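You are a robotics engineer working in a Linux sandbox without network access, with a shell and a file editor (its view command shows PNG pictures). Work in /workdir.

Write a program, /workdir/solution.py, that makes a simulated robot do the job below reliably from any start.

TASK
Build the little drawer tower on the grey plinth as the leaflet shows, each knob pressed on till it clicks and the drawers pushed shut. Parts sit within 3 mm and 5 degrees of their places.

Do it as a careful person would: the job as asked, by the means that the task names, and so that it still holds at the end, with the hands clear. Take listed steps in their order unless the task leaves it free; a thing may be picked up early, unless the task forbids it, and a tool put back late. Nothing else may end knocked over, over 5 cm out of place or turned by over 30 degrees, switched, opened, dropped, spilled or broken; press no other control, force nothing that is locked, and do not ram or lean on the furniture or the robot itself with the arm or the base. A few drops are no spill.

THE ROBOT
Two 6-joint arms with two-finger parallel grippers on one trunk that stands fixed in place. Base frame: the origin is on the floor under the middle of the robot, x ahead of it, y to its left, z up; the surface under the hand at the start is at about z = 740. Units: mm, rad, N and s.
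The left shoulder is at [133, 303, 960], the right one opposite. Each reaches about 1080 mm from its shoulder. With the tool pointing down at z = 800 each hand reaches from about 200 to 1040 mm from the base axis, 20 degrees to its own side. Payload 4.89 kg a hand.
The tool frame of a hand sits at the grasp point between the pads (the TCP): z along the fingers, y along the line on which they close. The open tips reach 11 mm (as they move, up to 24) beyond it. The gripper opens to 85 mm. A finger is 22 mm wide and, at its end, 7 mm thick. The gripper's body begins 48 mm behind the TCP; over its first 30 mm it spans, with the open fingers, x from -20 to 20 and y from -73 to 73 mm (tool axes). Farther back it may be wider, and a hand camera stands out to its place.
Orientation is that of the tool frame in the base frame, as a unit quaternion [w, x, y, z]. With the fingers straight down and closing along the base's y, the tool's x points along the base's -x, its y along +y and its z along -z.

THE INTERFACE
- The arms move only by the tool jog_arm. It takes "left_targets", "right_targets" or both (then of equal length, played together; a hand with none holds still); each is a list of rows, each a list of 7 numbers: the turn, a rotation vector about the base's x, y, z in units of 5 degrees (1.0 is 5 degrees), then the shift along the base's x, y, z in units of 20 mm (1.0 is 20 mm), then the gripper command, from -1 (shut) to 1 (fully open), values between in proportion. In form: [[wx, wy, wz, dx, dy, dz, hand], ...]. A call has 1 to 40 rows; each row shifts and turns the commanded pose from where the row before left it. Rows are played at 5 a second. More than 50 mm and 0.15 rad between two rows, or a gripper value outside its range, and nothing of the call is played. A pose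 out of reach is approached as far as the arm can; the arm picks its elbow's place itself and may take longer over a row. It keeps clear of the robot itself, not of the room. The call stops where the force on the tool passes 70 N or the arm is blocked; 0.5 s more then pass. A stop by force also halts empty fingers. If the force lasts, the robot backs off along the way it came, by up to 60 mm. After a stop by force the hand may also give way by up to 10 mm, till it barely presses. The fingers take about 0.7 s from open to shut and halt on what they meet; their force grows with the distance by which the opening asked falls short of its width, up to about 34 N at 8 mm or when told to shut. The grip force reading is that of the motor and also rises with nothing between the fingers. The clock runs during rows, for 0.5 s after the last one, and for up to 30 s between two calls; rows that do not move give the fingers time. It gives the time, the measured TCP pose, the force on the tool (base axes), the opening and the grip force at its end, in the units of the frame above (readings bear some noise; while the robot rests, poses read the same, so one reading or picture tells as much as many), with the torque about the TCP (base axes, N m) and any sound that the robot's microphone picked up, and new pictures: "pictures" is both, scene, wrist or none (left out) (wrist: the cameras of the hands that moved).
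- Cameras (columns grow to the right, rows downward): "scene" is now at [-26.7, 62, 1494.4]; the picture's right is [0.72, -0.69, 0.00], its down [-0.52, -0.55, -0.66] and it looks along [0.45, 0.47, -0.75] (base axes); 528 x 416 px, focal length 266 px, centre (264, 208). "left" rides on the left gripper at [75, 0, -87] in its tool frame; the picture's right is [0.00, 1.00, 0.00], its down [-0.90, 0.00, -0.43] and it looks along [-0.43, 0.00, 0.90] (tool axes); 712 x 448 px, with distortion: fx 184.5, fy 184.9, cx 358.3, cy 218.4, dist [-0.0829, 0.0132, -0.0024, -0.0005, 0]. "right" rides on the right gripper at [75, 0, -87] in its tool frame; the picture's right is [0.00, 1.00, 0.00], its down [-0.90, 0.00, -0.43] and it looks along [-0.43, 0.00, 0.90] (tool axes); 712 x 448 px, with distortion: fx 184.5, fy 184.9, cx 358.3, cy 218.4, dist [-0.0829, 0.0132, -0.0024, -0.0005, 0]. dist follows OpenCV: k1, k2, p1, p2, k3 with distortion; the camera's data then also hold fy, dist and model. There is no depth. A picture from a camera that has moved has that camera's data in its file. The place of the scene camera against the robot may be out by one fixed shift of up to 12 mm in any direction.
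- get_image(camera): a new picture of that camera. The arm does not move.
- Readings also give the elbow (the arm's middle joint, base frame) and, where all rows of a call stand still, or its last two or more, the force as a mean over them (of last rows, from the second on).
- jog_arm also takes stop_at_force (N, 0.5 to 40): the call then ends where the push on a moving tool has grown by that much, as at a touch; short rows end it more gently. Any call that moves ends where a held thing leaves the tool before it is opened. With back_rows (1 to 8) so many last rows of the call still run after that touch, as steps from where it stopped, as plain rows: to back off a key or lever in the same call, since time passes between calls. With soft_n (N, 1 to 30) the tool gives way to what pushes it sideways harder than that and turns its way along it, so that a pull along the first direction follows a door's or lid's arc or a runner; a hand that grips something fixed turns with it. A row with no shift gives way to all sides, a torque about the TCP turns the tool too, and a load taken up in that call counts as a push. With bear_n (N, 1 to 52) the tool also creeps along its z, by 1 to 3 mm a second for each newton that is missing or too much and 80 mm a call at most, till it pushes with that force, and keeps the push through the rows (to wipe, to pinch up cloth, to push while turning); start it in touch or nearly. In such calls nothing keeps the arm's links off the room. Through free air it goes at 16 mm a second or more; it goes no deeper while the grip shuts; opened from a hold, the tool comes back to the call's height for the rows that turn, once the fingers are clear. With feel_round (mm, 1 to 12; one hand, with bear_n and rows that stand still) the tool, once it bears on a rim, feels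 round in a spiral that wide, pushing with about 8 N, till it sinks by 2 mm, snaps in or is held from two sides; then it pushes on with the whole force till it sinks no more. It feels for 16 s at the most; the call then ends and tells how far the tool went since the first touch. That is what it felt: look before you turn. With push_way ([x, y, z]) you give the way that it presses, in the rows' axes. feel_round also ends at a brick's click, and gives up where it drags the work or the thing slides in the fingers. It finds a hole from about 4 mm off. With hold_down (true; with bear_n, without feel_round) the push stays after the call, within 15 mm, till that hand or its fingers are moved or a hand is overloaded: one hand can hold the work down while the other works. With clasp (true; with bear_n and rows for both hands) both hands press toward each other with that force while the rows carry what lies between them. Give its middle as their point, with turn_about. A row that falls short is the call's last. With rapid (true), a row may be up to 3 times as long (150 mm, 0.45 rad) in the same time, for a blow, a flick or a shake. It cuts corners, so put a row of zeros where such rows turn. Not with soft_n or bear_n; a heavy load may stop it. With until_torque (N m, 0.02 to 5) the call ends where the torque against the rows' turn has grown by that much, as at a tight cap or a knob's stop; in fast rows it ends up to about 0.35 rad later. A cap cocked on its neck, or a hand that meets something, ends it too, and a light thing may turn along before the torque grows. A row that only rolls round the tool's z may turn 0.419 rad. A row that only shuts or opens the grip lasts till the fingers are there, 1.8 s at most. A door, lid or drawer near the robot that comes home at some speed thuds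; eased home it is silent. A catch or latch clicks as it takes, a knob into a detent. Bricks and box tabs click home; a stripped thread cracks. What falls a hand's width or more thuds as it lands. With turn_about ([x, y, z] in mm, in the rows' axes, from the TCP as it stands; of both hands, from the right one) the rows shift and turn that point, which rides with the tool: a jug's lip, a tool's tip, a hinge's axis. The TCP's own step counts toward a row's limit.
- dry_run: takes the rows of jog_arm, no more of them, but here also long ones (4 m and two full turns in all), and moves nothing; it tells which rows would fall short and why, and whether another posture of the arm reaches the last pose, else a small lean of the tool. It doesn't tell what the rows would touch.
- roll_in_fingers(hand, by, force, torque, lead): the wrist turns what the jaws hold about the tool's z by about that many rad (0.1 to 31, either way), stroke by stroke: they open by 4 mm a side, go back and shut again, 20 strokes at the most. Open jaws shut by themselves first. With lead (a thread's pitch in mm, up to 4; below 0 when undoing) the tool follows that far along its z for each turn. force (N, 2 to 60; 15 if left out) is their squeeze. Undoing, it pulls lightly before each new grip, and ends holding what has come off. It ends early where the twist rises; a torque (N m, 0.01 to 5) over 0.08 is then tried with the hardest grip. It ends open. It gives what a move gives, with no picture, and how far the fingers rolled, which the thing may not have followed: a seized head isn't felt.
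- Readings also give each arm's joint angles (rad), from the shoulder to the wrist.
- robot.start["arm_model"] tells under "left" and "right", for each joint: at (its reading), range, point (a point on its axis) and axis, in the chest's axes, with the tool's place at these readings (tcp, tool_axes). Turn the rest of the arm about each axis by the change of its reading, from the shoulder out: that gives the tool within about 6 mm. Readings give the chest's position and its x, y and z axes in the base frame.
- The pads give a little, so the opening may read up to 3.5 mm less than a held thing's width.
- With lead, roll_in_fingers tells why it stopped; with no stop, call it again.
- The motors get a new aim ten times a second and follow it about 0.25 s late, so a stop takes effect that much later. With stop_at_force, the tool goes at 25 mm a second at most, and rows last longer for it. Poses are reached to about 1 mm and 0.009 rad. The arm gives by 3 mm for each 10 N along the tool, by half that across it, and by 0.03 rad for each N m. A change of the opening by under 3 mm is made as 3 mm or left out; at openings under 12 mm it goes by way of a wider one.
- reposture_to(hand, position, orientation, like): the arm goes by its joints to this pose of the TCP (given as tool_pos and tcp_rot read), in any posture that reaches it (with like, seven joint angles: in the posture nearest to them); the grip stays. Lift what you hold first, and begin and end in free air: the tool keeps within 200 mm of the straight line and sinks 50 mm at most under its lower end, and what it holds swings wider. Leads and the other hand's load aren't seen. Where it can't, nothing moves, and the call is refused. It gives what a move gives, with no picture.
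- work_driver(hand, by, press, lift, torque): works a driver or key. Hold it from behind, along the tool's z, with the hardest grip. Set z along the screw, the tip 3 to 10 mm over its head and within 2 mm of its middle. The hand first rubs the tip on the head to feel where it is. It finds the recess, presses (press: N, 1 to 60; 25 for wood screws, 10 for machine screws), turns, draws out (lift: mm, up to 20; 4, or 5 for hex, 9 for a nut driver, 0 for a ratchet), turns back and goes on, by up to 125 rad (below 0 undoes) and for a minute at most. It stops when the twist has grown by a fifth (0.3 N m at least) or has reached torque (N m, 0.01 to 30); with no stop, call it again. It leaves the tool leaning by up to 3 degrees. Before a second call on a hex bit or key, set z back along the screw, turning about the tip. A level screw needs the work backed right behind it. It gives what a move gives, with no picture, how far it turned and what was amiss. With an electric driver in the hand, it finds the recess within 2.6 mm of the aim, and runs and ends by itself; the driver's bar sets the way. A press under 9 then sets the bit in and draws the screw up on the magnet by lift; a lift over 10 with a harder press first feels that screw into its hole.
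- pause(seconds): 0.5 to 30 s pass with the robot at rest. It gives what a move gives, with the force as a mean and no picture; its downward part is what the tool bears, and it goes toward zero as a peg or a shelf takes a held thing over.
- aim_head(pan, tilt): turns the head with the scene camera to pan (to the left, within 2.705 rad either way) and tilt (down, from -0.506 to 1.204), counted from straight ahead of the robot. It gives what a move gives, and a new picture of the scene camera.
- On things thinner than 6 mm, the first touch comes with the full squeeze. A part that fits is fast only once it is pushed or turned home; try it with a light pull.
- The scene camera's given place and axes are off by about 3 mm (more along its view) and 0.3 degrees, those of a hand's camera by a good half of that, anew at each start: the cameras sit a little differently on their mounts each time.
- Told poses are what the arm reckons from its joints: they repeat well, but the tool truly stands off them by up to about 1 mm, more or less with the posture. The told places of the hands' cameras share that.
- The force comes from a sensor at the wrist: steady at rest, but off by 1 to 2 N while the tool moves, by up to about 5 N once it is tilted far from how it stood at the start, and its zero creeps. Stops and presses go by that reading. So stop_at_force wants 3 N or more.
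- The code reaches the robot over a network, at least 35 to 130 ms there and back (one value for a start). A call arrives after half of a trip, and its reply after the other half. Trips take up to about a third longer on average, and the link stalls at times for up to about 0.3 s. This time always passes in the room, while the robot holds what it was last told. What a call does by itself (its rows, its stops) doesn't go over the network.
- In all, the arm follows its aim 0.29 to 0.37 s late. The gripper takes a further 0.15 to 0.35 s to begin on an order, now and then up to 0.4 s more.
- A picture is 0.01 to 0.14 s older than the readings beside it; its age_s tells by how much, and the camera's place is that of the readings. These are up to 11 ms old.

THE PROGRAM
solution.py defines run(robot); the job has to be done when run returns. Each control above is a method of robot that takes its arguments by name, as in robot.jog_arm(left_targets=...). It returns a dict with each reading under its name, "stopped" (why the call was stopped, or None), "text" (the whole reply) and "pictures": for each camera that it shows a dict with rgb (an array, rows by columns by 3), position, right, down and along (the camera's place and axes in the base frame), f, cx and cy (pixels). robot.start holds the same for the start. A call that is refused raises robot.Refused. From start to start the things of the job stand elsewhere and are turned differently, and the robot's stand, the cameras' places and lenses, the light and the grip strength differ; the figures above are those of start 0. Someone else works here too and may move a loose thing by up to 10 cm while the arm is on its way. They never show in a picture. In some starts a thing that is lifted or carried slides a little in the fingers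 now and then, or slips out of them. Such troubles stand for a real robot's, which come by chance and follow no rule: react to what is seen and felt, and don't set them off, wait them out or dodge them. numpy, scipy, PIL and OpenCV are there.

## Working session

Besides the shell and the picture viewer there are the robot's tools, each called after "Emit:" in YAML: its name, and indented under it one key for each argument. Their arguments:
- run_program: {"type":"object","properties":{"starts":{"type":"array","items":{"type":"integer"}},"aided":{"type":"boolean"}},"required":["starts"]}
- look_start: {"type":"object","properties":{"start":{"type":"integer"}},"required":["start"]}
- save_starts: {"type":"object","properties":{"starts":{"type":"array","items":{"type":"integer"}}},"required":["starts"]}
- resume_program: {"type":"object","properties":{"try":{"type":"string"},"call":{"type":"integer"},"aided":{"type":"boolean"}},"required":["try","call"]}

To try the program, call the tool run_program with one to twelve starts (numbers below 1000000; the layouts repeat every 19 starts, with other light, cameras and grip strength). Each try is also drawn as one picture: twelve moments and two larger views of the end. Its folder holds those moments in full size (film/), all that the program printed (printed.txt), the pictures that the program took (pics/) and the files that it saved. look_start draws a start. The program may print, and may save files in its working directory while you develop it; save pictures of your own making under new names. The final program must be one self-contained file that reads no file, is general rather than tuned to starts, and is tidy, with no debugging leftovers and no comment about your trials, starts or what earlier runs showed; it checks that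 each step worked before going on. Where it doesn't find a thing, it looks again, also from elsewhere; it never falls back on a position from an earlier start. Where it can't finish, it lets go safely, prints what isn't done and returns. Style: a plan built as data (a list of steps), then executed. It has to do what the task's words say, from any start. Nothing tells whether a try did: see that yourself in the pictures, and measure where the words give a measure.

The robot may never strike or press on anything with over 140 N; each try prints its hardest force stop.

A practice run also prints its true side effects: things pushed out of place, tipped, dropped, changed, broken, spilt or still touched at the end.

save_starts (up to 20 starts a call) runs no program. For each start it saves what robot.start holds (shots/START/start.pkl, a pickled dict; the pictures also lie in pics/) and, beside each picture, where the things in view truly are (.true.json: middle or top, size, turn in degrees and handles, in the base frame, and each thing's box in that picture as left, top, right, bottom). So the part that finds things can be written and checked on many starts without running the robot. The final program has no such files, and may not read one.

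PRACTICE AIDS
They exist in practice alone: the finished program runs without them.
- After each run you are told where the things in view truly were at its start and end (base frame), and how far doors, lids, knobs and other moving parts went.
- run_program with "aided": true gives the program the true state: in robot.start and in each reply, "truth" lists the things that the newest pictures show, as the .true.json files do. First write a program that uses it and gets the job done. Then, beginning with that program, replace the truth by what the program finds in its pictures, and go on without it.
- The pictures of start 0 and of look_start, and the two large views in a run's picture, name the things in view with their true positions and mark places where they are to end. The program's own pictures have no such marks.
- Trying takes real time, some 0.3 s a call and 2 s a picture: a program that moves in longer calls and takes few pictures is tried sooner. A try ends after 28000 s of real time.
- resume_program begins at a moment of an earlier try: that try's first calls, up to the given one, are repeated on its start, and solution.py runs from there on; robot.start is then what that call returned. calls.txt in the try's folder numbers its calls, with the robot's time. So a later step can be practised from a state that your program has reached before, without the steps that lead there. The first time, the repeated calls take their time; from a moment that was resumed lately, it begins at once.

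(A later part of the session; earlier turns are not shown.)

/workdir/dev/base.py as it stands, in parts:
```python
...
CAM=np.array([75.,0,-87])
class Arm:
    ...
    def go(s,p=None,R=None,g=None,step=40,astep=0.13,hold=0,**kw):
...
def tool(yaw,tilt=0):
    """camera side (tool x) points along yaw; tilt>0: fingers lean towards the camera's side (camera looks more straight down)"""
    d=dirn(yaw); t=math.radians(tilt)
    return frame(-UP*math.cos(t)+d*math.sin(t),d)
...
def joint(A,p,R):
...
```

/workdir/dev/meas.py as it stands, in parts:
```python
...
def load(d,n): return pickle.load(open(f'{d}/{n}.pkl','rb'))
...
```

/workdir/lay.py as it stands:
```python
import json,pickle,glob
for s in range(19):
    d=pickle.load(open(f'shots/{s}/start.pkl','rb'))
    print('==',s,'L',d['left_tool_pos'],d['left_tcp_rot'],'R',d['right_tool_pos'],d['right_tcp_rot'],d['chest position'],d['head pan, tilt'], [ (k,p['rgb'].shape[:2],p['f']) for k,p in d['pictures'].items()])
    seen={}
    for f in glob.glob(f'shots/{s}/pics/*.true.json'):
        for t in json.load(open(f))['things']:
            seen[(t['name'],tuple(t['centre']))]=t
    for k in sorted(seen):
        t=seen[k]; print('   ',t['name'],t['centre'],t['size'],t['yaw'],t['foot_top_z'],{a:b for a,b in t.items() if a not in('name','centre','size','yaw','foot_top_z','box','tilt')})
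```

View /workdir/pics/a.png

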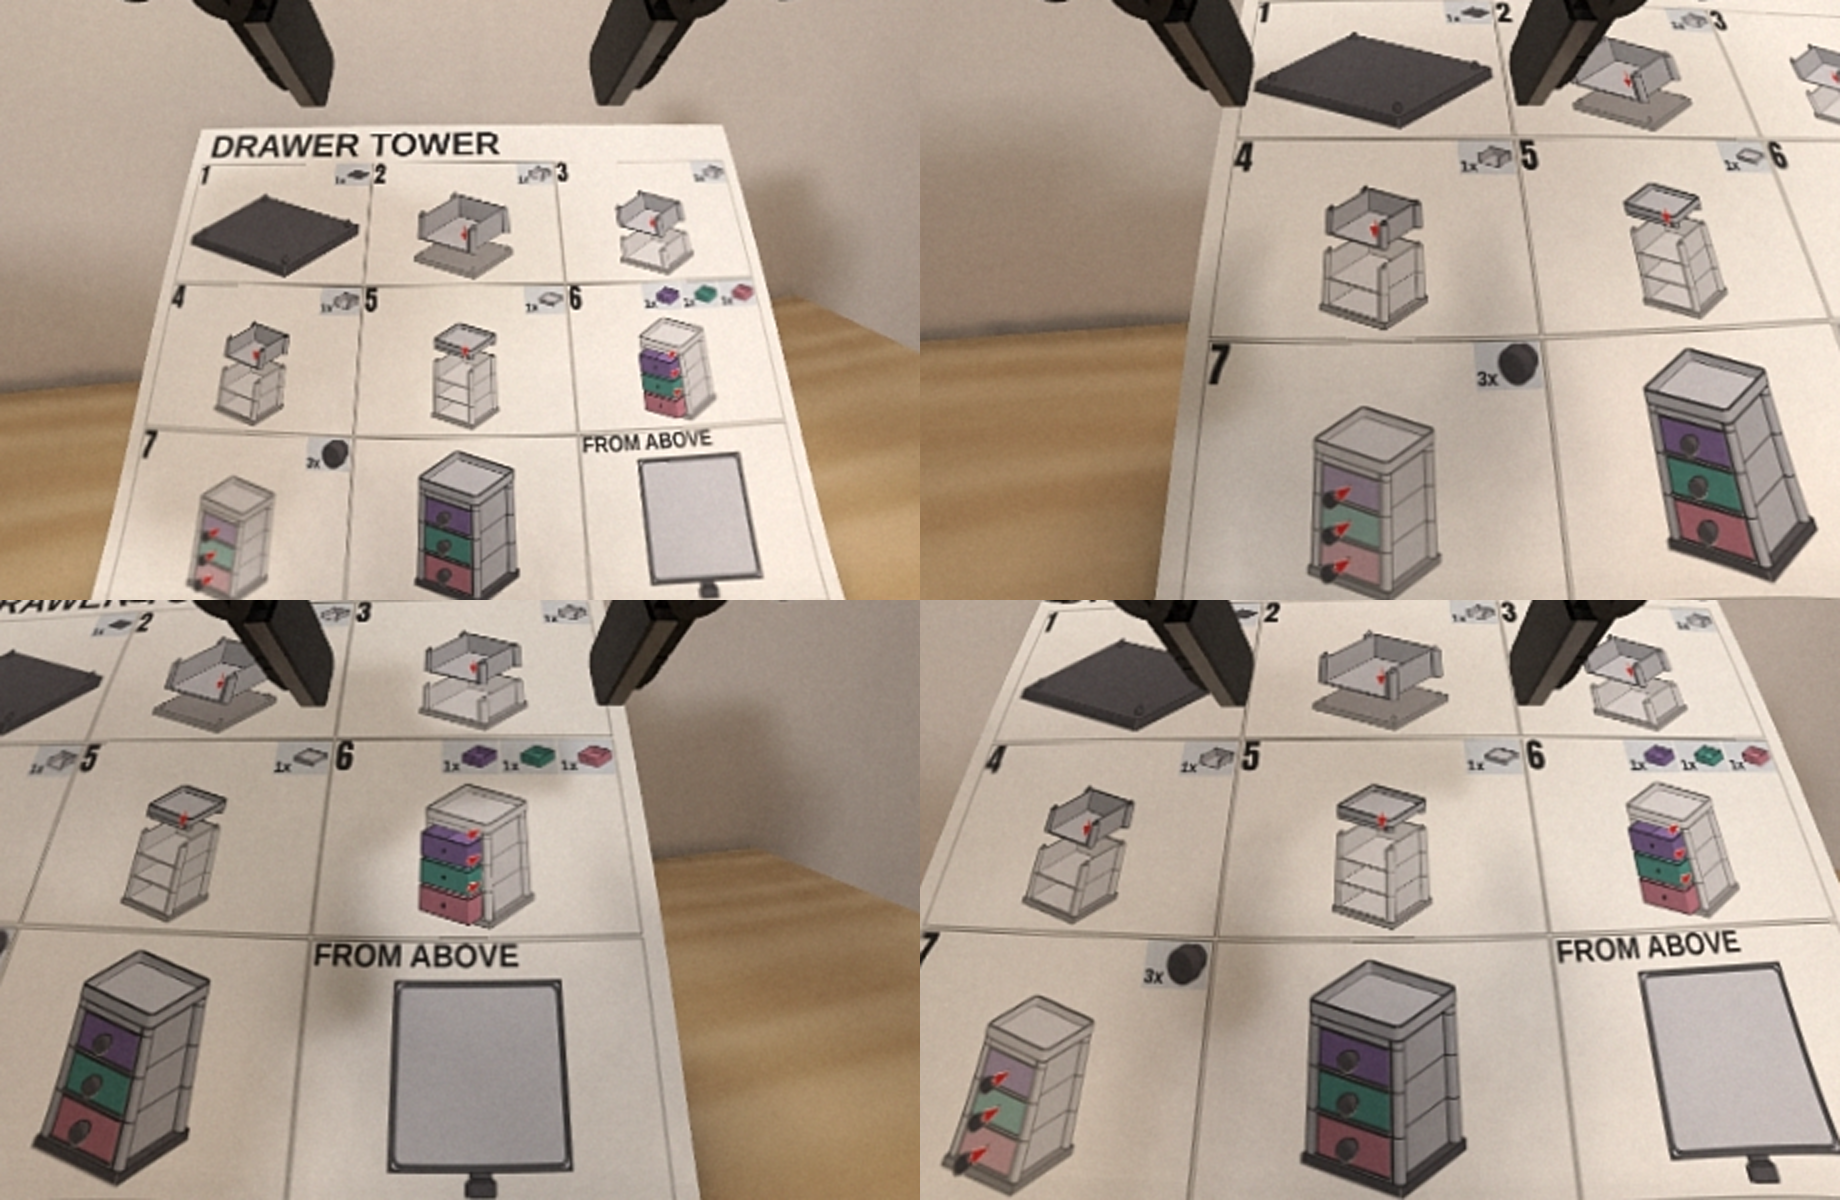

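```bash
cd /workdir; python3 lay.py | grep '==' | cut -c1-260; python3 lay.py | sed -n 1,22p; cat shots/0/pics/000_scene.true.json | head -40; python3 -c "
import pickle
d=pickle.load(open('runs/011_start1/w0.pkl','rb')); print(d['truth'])"
```

```text
== 0 L [423.3, 489.3, 1041.2] [0.0, 0.0, 1.0, 0.0] R [472.5, 47.6, 1002.2] [0.0, 0.0, 1.0, 0.0] [0.1, -0.2, 959.9] [0.806, 0.855] [('scene', (416, 528), 266.1), ('right', (448, 712), 184.5), ('left', (448, 712), 184.5)]
== 1 L [625.0, 330.1, 1043.8] [-0.001, -0.001, 1.0, 0.0] R [564.8, -222.4, 984.6] [-0.001, 0.001, 1.0, 0.0] [0.2, 0.1, 960.1] [0.325, 0.97] [('scene', (416, 528), 250.3), ('right', (448, 712), 184.5), ('left', (448, 712), 184.5)]
== 2 L [565.3, 255.2, 1051.2] [0.0, 0.0, 1.0, 0.0] R [586.3, -216.6, 1009.1] [0.001, 0.0, 1.0, 0.0] [0.0, -0.1, 960.0] [0.066, 0.827] [('scene', (416, 528), 229.5), ('right', (448, 712), 184.5), ('left', (448, 712), 184.5)]
== 3 L [406.6, 591.0, 1034.6] [0.0, 0.0, 1.0, 0.0] R [536.3, -308.0, 1006.8] [-0.001, 0.001, 1.0, 0.0] [0.1, 0.2, 960.0] [0.052, 0.785] [('scene', (416, 528), 213.4), ('right', (448, 712), 184.5), ('left', (448, 712), 184.5)]
== 4 L [350.7, 890.5, 1080.4] [0.0, 0.0, 1.0, 0.0] R [468.5, 73.6, 1068.0] [0.0, 0.0, 1.0, 0.0] [0.1, -0.1, 960.0] [0.621, 0.86] [('scene', (416, 528), 197.4), ('right', (448, 712), 184.5), ('left', (448, 712), 184.5)]
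== 5 L [207.0, 920.3, 1013.9] [-0.001, 0.0, 1.0, -0.001] R [560.9, 15.6, 1045.9] [0.0, 0.001, 1.0, 0.001] [-0.0, -0.1, 959.9] [0.757, 0.895] [('scene', (416, 528), 201.1), ('right', (448, 712), 184.5), ('left', (448, 712), 184.5)]
== 6 L [551.7, 260.2, 1005.3] [0.0, 0.0, 1.0, 0.0] R [593.9, -167.8, 1078.8] [0.0, 0.0, 1.0, 0.0] [0.1, -0.1, 960.2] [0.175, 0.826] [('scene', (416, 528), 228.5), ('right', (448, 712), 184.5), ('left', (448, 712), 184.5)]
== 7 L [619.4, 349.2, 1081.5] [0.0, 0.0, 1.0, 0.0] R [630.9, -226.7, 978.0] [0.0, 0.0, 1.0, 0.0] [0.1, -0.1, 960.0] [0.073, 0.846] [('scene', (416, 528), 227.8), ('right', (448, 712), 184.5), ('left', (448, 712), 184.5)]
== 8 L [630.9, 118.4, 977.9] [0.0, 0.0, 1.0, 0.001] R [537.0, -310.4, 1028.0] [0.0, 0.0, 1.0, 0.0] [-0.1, 0.0, 960.2] [0.016, 0.829] [('scene', (416, 528), 201.6), ('right', (448, 712), 184.5), ('left', (448, 712), 184.5)]
== 9 L [350.7, 890.2, 1053.6] [0.0, 0.0, 1.0, 0.0] R [557.5, 61.5, 1033.3] [0.001, 0.0, 1.0, 0.0] [0.0, -0.1, 960.1] [0.747, 0.721] [('scene', (416, 528), 213.3), ('right', (448, 712), 184.5), ('left', (448, 712), 184.5)]
== 10 L [616.0, 151.9, 1009.6] [0.0, 0.0, 1.0, 0.0] R [488.6, -275.2, 1085.6] [0.0, 0.001, 1.0, 0.002] [0.0, -0.1, 960.1] [0.016, 0.817] [('scene', (416, 528), 235.5), ('right', (448, 712), 184.5), ('left', (448, 712), 184.5)]
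== 11 L [614.5, 214.1, 1082.7] [0.001, 0.0, 1.0, 0.0] R [622.8, -378.4, 980.6] [-0.001, -0.001, 1.0, 0.0] [0.1, -0.0, 960.0] [0.016, 0.819] [('scene', (416, 528), 252.9), ('right', (448, 712), 184.5), ('left', (448, 712), 184.5)]
== 12 L [636.7, 337.1, 995.1] [0.0, 0.0, 1.0, 0.0] R [633.6, -224.2, 1021.8] [0.0, 0.001, 1.0, 0.0] [-0.0, 0.1, 960.0] [0.302, 0.771] [('scene', (416, 528), 235.9), ('right', (448, 712), 184.5), ('left', (448, 712), 184.5)]
== 13 L [394.4, 600.6, 983.5] [0.001, 0.0, 1.0, 0.0] R [715.9, -278.2, 995.7] [0.0, 0.0, 1.0, 0.0] [-0.2, -0.1, 959.9] [0.18, 0.681] [('scene', (416, 528), 258.0), ('right', (448, 712), 184.5), ('left', (448, 712), 184.5)]
== 14 L [592.5, 323.2, 1010.8] [0.0, 0.0, 1.0, 0.0] R [643.6, -164.8, 1020.5] [0.0, 0.0, 1.0, 0.0] [0.0, 0.1, 960.1] [0.298, 0.73] [('scene', (416, 528), 232.3), ('right', (448, 712), 184.5), ('left', (448, 712), 184.5)]
== 15 L [546.2, 126.1, 1076.1] [-0.001, 0.0, 1.0, 0.001] R [678.0, -314.6, 1010.3] [0.0, 0.0, 1.0, 0.0] [0.0, -0.1, 960.0] [0.007, 0.84] [('scene', (416, 528), 217.7), ('right', (448, 712), 184.5), ('left', (448, 712), 184.5)]
== 16 L [207.7, 914.1, 1059.6] [0.0, 0.0, 1.0, 0.0] R [560.5, 13.7, 1007.1] [0.0, 0.0, 1.0, 0.0] [0.1, 0.1, 960.1] [0.672, 0.833] [('scene', (416, 528), 267.4), ('right', (448, 712), 184.5), ('left', (448, 712), 184.5)]
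== 17 L [671.6, 333.8, 1081.6] [0.0, 0.0, 1.0, 0.0] R [664.3, -311.3, 1005.4] [0.0, 0.0, 1.0, 0.0] [0.0, 0.0, 959.9] [0.082, 0.806] [('scene', (416, 528), 227.8), ('right', (448, 712), 184.5), ('left', (448, 712), 184.5)]
== 18 L [677.8, 305.1, 1026.9] [0.0, 0.0, 1.0, 0.0] R [521.7, -203.5, 1066.0] [0.002, 0.0, 1.0, 0.001] [0.1, -0.1, 959.9] [0.061, 0.827] [('scene', (416, 528), 259.2), ('right', (448, 712), 184.5), ('left', (448, 712), 184.5)]
== 0 L [423.3, 489.3, 1041.2] [0.0, 0.0, 1.0, 0.0] R [472.5, 47.6, 1002.2] [0.0, 0.0, 1.0, 0.0] [0.1, -0.2, 959.9] [0.806, 0.855] [('scene', (416, 528), 266.1), ('right', (448, 712), 184.5), ('left', (448, 712), 184.5)]
    drawer knob [383.0, 298.0, 752.0] [21.0, 21.0, 17.0] 82.0 [744.0, 761.0] {}
    drawer knob [463.0, 311.0, 752.0] [21.0, 21.0, 17.0] 75.0 [744.0, 761.0] {}
    drawer knob [479.0, 253.0, 752.0] [21.0, 21.0, 17.0] -51.0 [744.0, 761.0] {}
    drawer tray [461.0, 353.0, 745.0] [220.0, 270.0, 11.0] -98.0 [740.0, 751.0] {}
    grey plinth [540.0, 586.0, 748.0] [128.0, 122.0, 17.0] 32.0 [740.0, 757.0] {}
    little pink drawer [467.0, 392.0, 803.0] [96.0, 41.0, 119.0] -98.0 [744.0, 863.0] {}
    little purple drawer [383.0, 404.0, 803.0] [96.0, 41.0, 119.0] -98.0 [744.0, 863.0] {}
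    little teal drawer [551.0, 381.0, 803.0] [96.0, 41.0, 119.0] -98.0 [744.0, 863.0] {}
    tower frame [357.0, 790.0, 770.0] [126.0, 118.0, 53.0] -95.0 [744.0, 797.0] {}
    tower frame [371.0, 941.0, 770.0] [126.0, 118.0, 53.0] -95.0 [744.0, 797.0] {}
    tower frame [509.0, 776.0, 770.0] [126.0, 118.0, 53.0] -95.0 [744.0, 797.0] {}
    tower top [523.0, 927.0, 757.0] [128.0, 122.0, 27.0] -95.0 [744.0, 771.0] {}
== 1 L [625.0, 330.1, 1043.8] [-0.001, -0.001, 1.0, 0.0] R [564.8, -222.4, 984.6] [-0.001, 0.001, 1.0, 0.0] [0.2, 0.1, 960.1] [0.325, 0.97] [('scene', (416, 528), 250.3), ('right', (448, 712), 184.5), ('left', (448, 712), 184.5)]
    drawer knob [370.0, -120.0, 752.0] [21.0, 21.0, 17.0] 90.0 [744.0, 761.0] {}
    drawer knob [494.0, -174.0, 750.0] [21.0, 21.0, 17.0] -33.0 [738.0, 762.0] {}
    drawer knob [533.0, -102.0, 752.0] [21.0, 21.0, 17.0] -23.0 [744.0, 761.0] {}
    drawer tray [440.0, -55.0, 745.0] [220.0, 270.0, 11.0] -90.0 [740.0, 751.0] {}
    frame tray [511.0, 447.0, 745.0] [310.0, 310.0, 11.0] -91.0 [740.0, 751.0] {}
    grey plinth [533.0, 166.0, 748.0] [128.0, 122.0, 17.0] 139.0 [740.0, 757.0] {}
    leaflet [886.0, 99.0, 873.0] [420.0, 193.0, 265.0] -101.0 [740.0, 1005.0] {}
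    little pink drawer [440.0, -15.0, 803.0] [96.0, 41.0, 119.0] -90.0 [744.0, 863.0] {}
{"time_s": 0.0, "things": [{"name": "grey plinth", "centre": [540.0, 586.0, 748.0], "size": [128.0, 122.0, 17.0], "yaw": 32.0, "tilt": 0, "foot_top_z": [740.0, 757.0], "box": [257, 172, 293, 200]}, {"name": "tower frame", "centre": [357.0, 790.0, 770.0], "size": [126.0, 118.0, 53.0], "yaw": -95.0, "tilt": 0, "foot_top_z": [744.0, 797.0]}, {"name": "little pink drawer", "centre": [467.0, 392.0, 803.0], "size": [96.0, 41.0, 119.0], "yaw": -98.0, "tilt": 0, "foot_top_z": [744.0, 863.0], "box": [288, 191, 318, 234]}, {"name": "tower frame", "centre": [371.0, 941.0, 770.0], "size": [126.0, 118.0, 53.0], "yaw": -95.0, "tilt": 0, "foot_top_z": [744.0, 797.0]}, {"name": "little teal drawer", "centre": [551.0, 381.0, 803.0], "size": [96.0, 41.0, 119.0], "yaw": -98.0, "tilt": 0, "foot_top_z": [744.0, 863.0], "box": [306, 181, 336, 222]}, {"name": "tower frame", "centre": [509.0, 776.0, 770.0], "size": [126.0, 118.0, 53.0], "yaw": -95.0, "tilt": 0, "foot_top_z": [744.0, 797.0]}, {"name": "little purple drawer", "centre": [383.0, 404.0, 803.0], "size": [96.0, 41.0, 119.0], "yaw": -98.0, "tilt": 0, "foot_top_z": [744.0, 863.0], "box": [268, 202, 298, 246]}, {"name": "tower top", "centre": [523.0, 927.0, 757.0], "size": [128.0, 122.0, 27.0], "yaw": -95.0, "tilt": 0, "foot_top_z": [744.0, 771.0]}, {"name": "drawer knob", "centre": [383.0, 298.0, 752.0], "size": [21.0, 21.0, 17.0], "yaw": 82.0, "tilt": 0, "foot_top_z": [744.0, 761.0], "box": [302, 248, 308, 256]}, {"name": "drawer knob", "centre": [479.0, 253.0, 752.0], "size": [21.0, 21.0, 17.0], "yaw": -51.0, "tilt": 0, "foot_top_z": [744.0, 761.0], "box": [331, 239, 337, 247]}, {"name": "drawer knob", "centre": [463.0, 311.0, 752.0], "size": [21.0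, 21.0, 17.0], "yaw": 75.0, "tilt": 0, "foot_top_z": [744.0, 761.0], "box": [314, 232, 321, 239]}, {"name": "drawer tray", "centre": [461.0, 353.0, 745.0], "size": [220.0, 270.0, 11.0], "yaw": -98.0, "tilt": 0, "foot_top_z": [740.0, 751.0], "box": [259, 210, 356, 273]}]}[{'name': 'grey plinth', 'centre': [560.0, 186.0, 748.0], 'size': [128.0, 122.0, 17.0], 'yaw': 90.0, 'tilt': 0, 'foot_top_z': [740.0, 757.0]}, {'name': 'tower frame', 'centre': [560.0, 186.0, 776.0], 'size': [126.0, 118.0, 53.0], 'yaw': -90.0, 'tilt': 0, 'foot_top_z': [750.0, 803.0]}, {'name': 'little pink drawer', 'centre': [440.0, -15.0, 803.0], 'size': [96.0, 41.0, 119.0], 'yaw': -90.0, 'tilt': 0, 'foot_top_z': [744.0, 863.0]}, {'name': 'tower frame', 'centre': [561.0, 186.0, 868.0], 'size': [126.0, 118.0, 53.0], 'yaw': -90.0, 'tilt': 0, 'foot_top_z': [842.0, 895.0]}, {'name': 'little teal drawer', 'centre': [525.0, -15.0, 803.0], 'size': [96.0, 41.0, 119.0], 'yaw': -90.0, 'tilt': 0, 'foot_top_z': [744.0, 863.0]}, {'name': 'tower frame', 'centre': [560.0, 186.0, 822.0], 'size': [126.0, 118.0, 53.0], 'yaw': -90.0, 'tilt': 0, 'foot_top_z': [796.0, 849.0]}, {'name': 'little purple drawer', 'centre': [355.0, -15.0, 803.0], 'size': [96.0, 41.0, 119.0], 'yaw': -90.0, 'tilt': 0, 'foot_top_z': [744.0, 863.0]}, {'name': 'tower top', 'centre': [561.0, 185.0, 901.0], 'size': [128.0, 122.0, 27.0], 'yaw': -90.0, 'tilt': 0, 'foot_top_z': [888.0, 915.0]}, {'name': 'drawer knob', 'centre': [370.0, -120.0, 752.0], 'size': [21.0, 21.0, 17.0], 'yaw': 90.0, 'tilt': 0, 'foot_top_z': [744.0, 761.0]}, {'name': 'drawer knob', 'centre': [533.0, -102.0, 752.0], 'size': [21.0, 21.0, 17.0], 'yaw': -23.0, 'tilt': 0, 'foot_top_z': [744.0, 761.0]}, {'name': 'drawer knob', 'centre': [494.0, -174.0, 750.0], 'size': [21.0, 21.0, 17.0],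 'yaw': -33.0, 'tilt': 15, 'foot_top_z': [738.0, 762.0]}, {'name': 'drawer tray', 'centre': [440.0, -55.0, 745.0], 'size': [220.0, 270.0, 11.0], 'yaw': -90.0, 'tilt': 0, 'foot_top_z': [740.0, 751.0]}, {'name': 'frame tray', 'centre': [511.0, 447.0, 745.0], 'size': [310.0, 310.0, 11.0], 'yaw': -91.0, 'tilt': 0, 'foot_top_z': [740.0, 751.0]}, {'name': 'leaflet', 'centre': [886.0, 99.0, 873.0], 'size': [420.0, 193.0, 265.0], 'yaw': -101.0, 'tilt': 0, 'foot_top_z': [740.0, 1005.0]}]
```

```bash
cd /workdir; cat > dev/maps.py <<'E'
import json,pickle,glob,cv2,numpy as np,math
def things(s):
    seen={}
    for f in glob.glob(f'shots/{s}/pics/*.true.json'):
        for t in json.load(open(f))['things']: seen[(t['name'],tuple(t['centre']))]=t
    return [seen[k] for k in sorted(seen)]
if __name__=='__main__':
    ims=[]
    for s in range(19):
        d=pickle.load(open(f'shots/{s}/start.pkl','rb')); pic=d['pictures']['scene']
        res=4.; X,Y=np.meshgrid(np.arange(1500,-100,-res),np.arange(1300,-600,-res),indexing='ij')
        Q=(np.stack([X,Y,0*X+740],-1)-pic['position'])@np.array([pic['right'],pic['down'],pic['along']]).T
        z=np.maximum(Q[...,2],1)
        im=cv2.remap(np.ascontiguousarray(pic['rgb'][:,:,::-1]),(Q[...,0]/z*pic['f']+pic['cx']).astype('f'),(Q[...,1]/z*pic['f']+pic['cy']).astype('f'),1)
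        px=lambda p:(int((1300-p[1])/res),int((1500-p[0])/res))
        for t in things(s):
            a=math.radians(t['yaw']); ex=np.array([math.cos(a),math.sin(a)]); ey=np.array([-ex[1],ex[0]]); c=np.array(t['centre'][:2]); w,h=np.array(t['size'][:2])/2
            P=[px(c+ex*w*i+ey*h*j) for i,j in((1,1),(1,-1),(-1,-1),(-1,1))]
            cv2.polylines(im,[np.array(P)],True,(0,0,255),1)
        for y in(420,-420): cv2.circle(im,px((60,y)),15,(255,0,0),2)
        for k in('left','right'): cv2.circle(im,px(d[k+'_tool_pos']),5,(0,255,0),2)
        cv2.putText(im,str(s),(5,25),0,1,(0,255,255),2); ims.append(im)
    ims.append(ims[0]*0)
    cv2.imwrite('pics/a.png',np.vstack([np.hstack(ims[i:i+4]) for i in range(0,12,4)]))
    cv2.imwrite('pics/b.png',np.vstack([np.hstack(ims[i:i+4]) for i in range(12,20,4)]))
E
python3 dev/maps.py
```

```text
(no output)
```

View /workdir/pics/a.png

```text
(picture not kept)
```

View /workdir/pics/b.png

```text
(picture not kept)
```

```bash
cd /workdir; cat > dev/e2.py <<'E'
def run(robot):
    L=Arm(robot,'left'); R=Arm(robot,'right')
    things={}
    def note(rep):
        for t in rep.get('truth') or []: things[(t['name'],tuple(t['centre']))]=t
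    note(robot.start)
    def shot(A,name):
        rep=robot.get_image(camera=A.side); note(rep)
        pickle.dump(dict(pic=rep['pictures'][A.side],p=A.p,R=A.R,truth=rep.get('truth'),width=A.width,side=A.side),open(name+'.pkl','wb'))
    def out(A,xy):
        b=np.array([60,420 if A.side=='left' else -420]); d=np.array(xy[:2])-b
        return math.degrees(math.atan2(d[1],d[0]))+180
    def view(A,name,p,tilt,turn=0):
        if joint(A,p,tool(out(A,p)+turn,-tilt)) and name: shot(A,name)
    for A in (L,R): A.go(np.r_[A.p[:2],1100])
    view(R,None,[450,-450,1100],0)
    view(L,'s0',[450,600,1100],10)
    view(L,'s1',[720,330,1100],15)
    view(L,'s2',[620,120,1100],15)
    view(L,None,[450,550,1100],0)
    view(R,'s3',[560,-250,1100],10)
    view(R,'s4',[680,20,1100],15)
    view(R,None,[450,-450,1100],0)
    rep=robot.get_image(camera='scene'); note(rep)
    pickle.dump(dict(pic=rep['pictures']['scene'],truth=rep.get('truth')),open('scene.pkl','wb'))
    mid=lambda k:np.mean([t['centre'] for t in things.values() if k in t['name']],0)
    def close(A,name,c,tilt,dist,turn=0): 
        Rt=tool(out(A,c)+turn,-tilt); ray=Rt@np.array([-math.sin(.17),0,math.cos(.17)])
        if joint(A,c-ray*dist-Rt@CAM,Rt): shot(A,name)
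    close(L,'c0',mid('tower '),20,300)
    L.go(np.r_[L.cp[:2],1080])
    close(L,'c1',mid('plinth'),0,270)
    L.go(np.r_[L.cp[:2],1080])
    view(L,None,[450,550,1100],0)
    close(R,'c2',mid('little'),0,250)
    close(R,'c3',mid('knob'),0,290,30)
    pickle.dump(list(things.values()),open('things.pkl','wb'))
E
cat dev/base.py dev/kin.py dev/e2.py > solution.py
```

```text
(no output)
```

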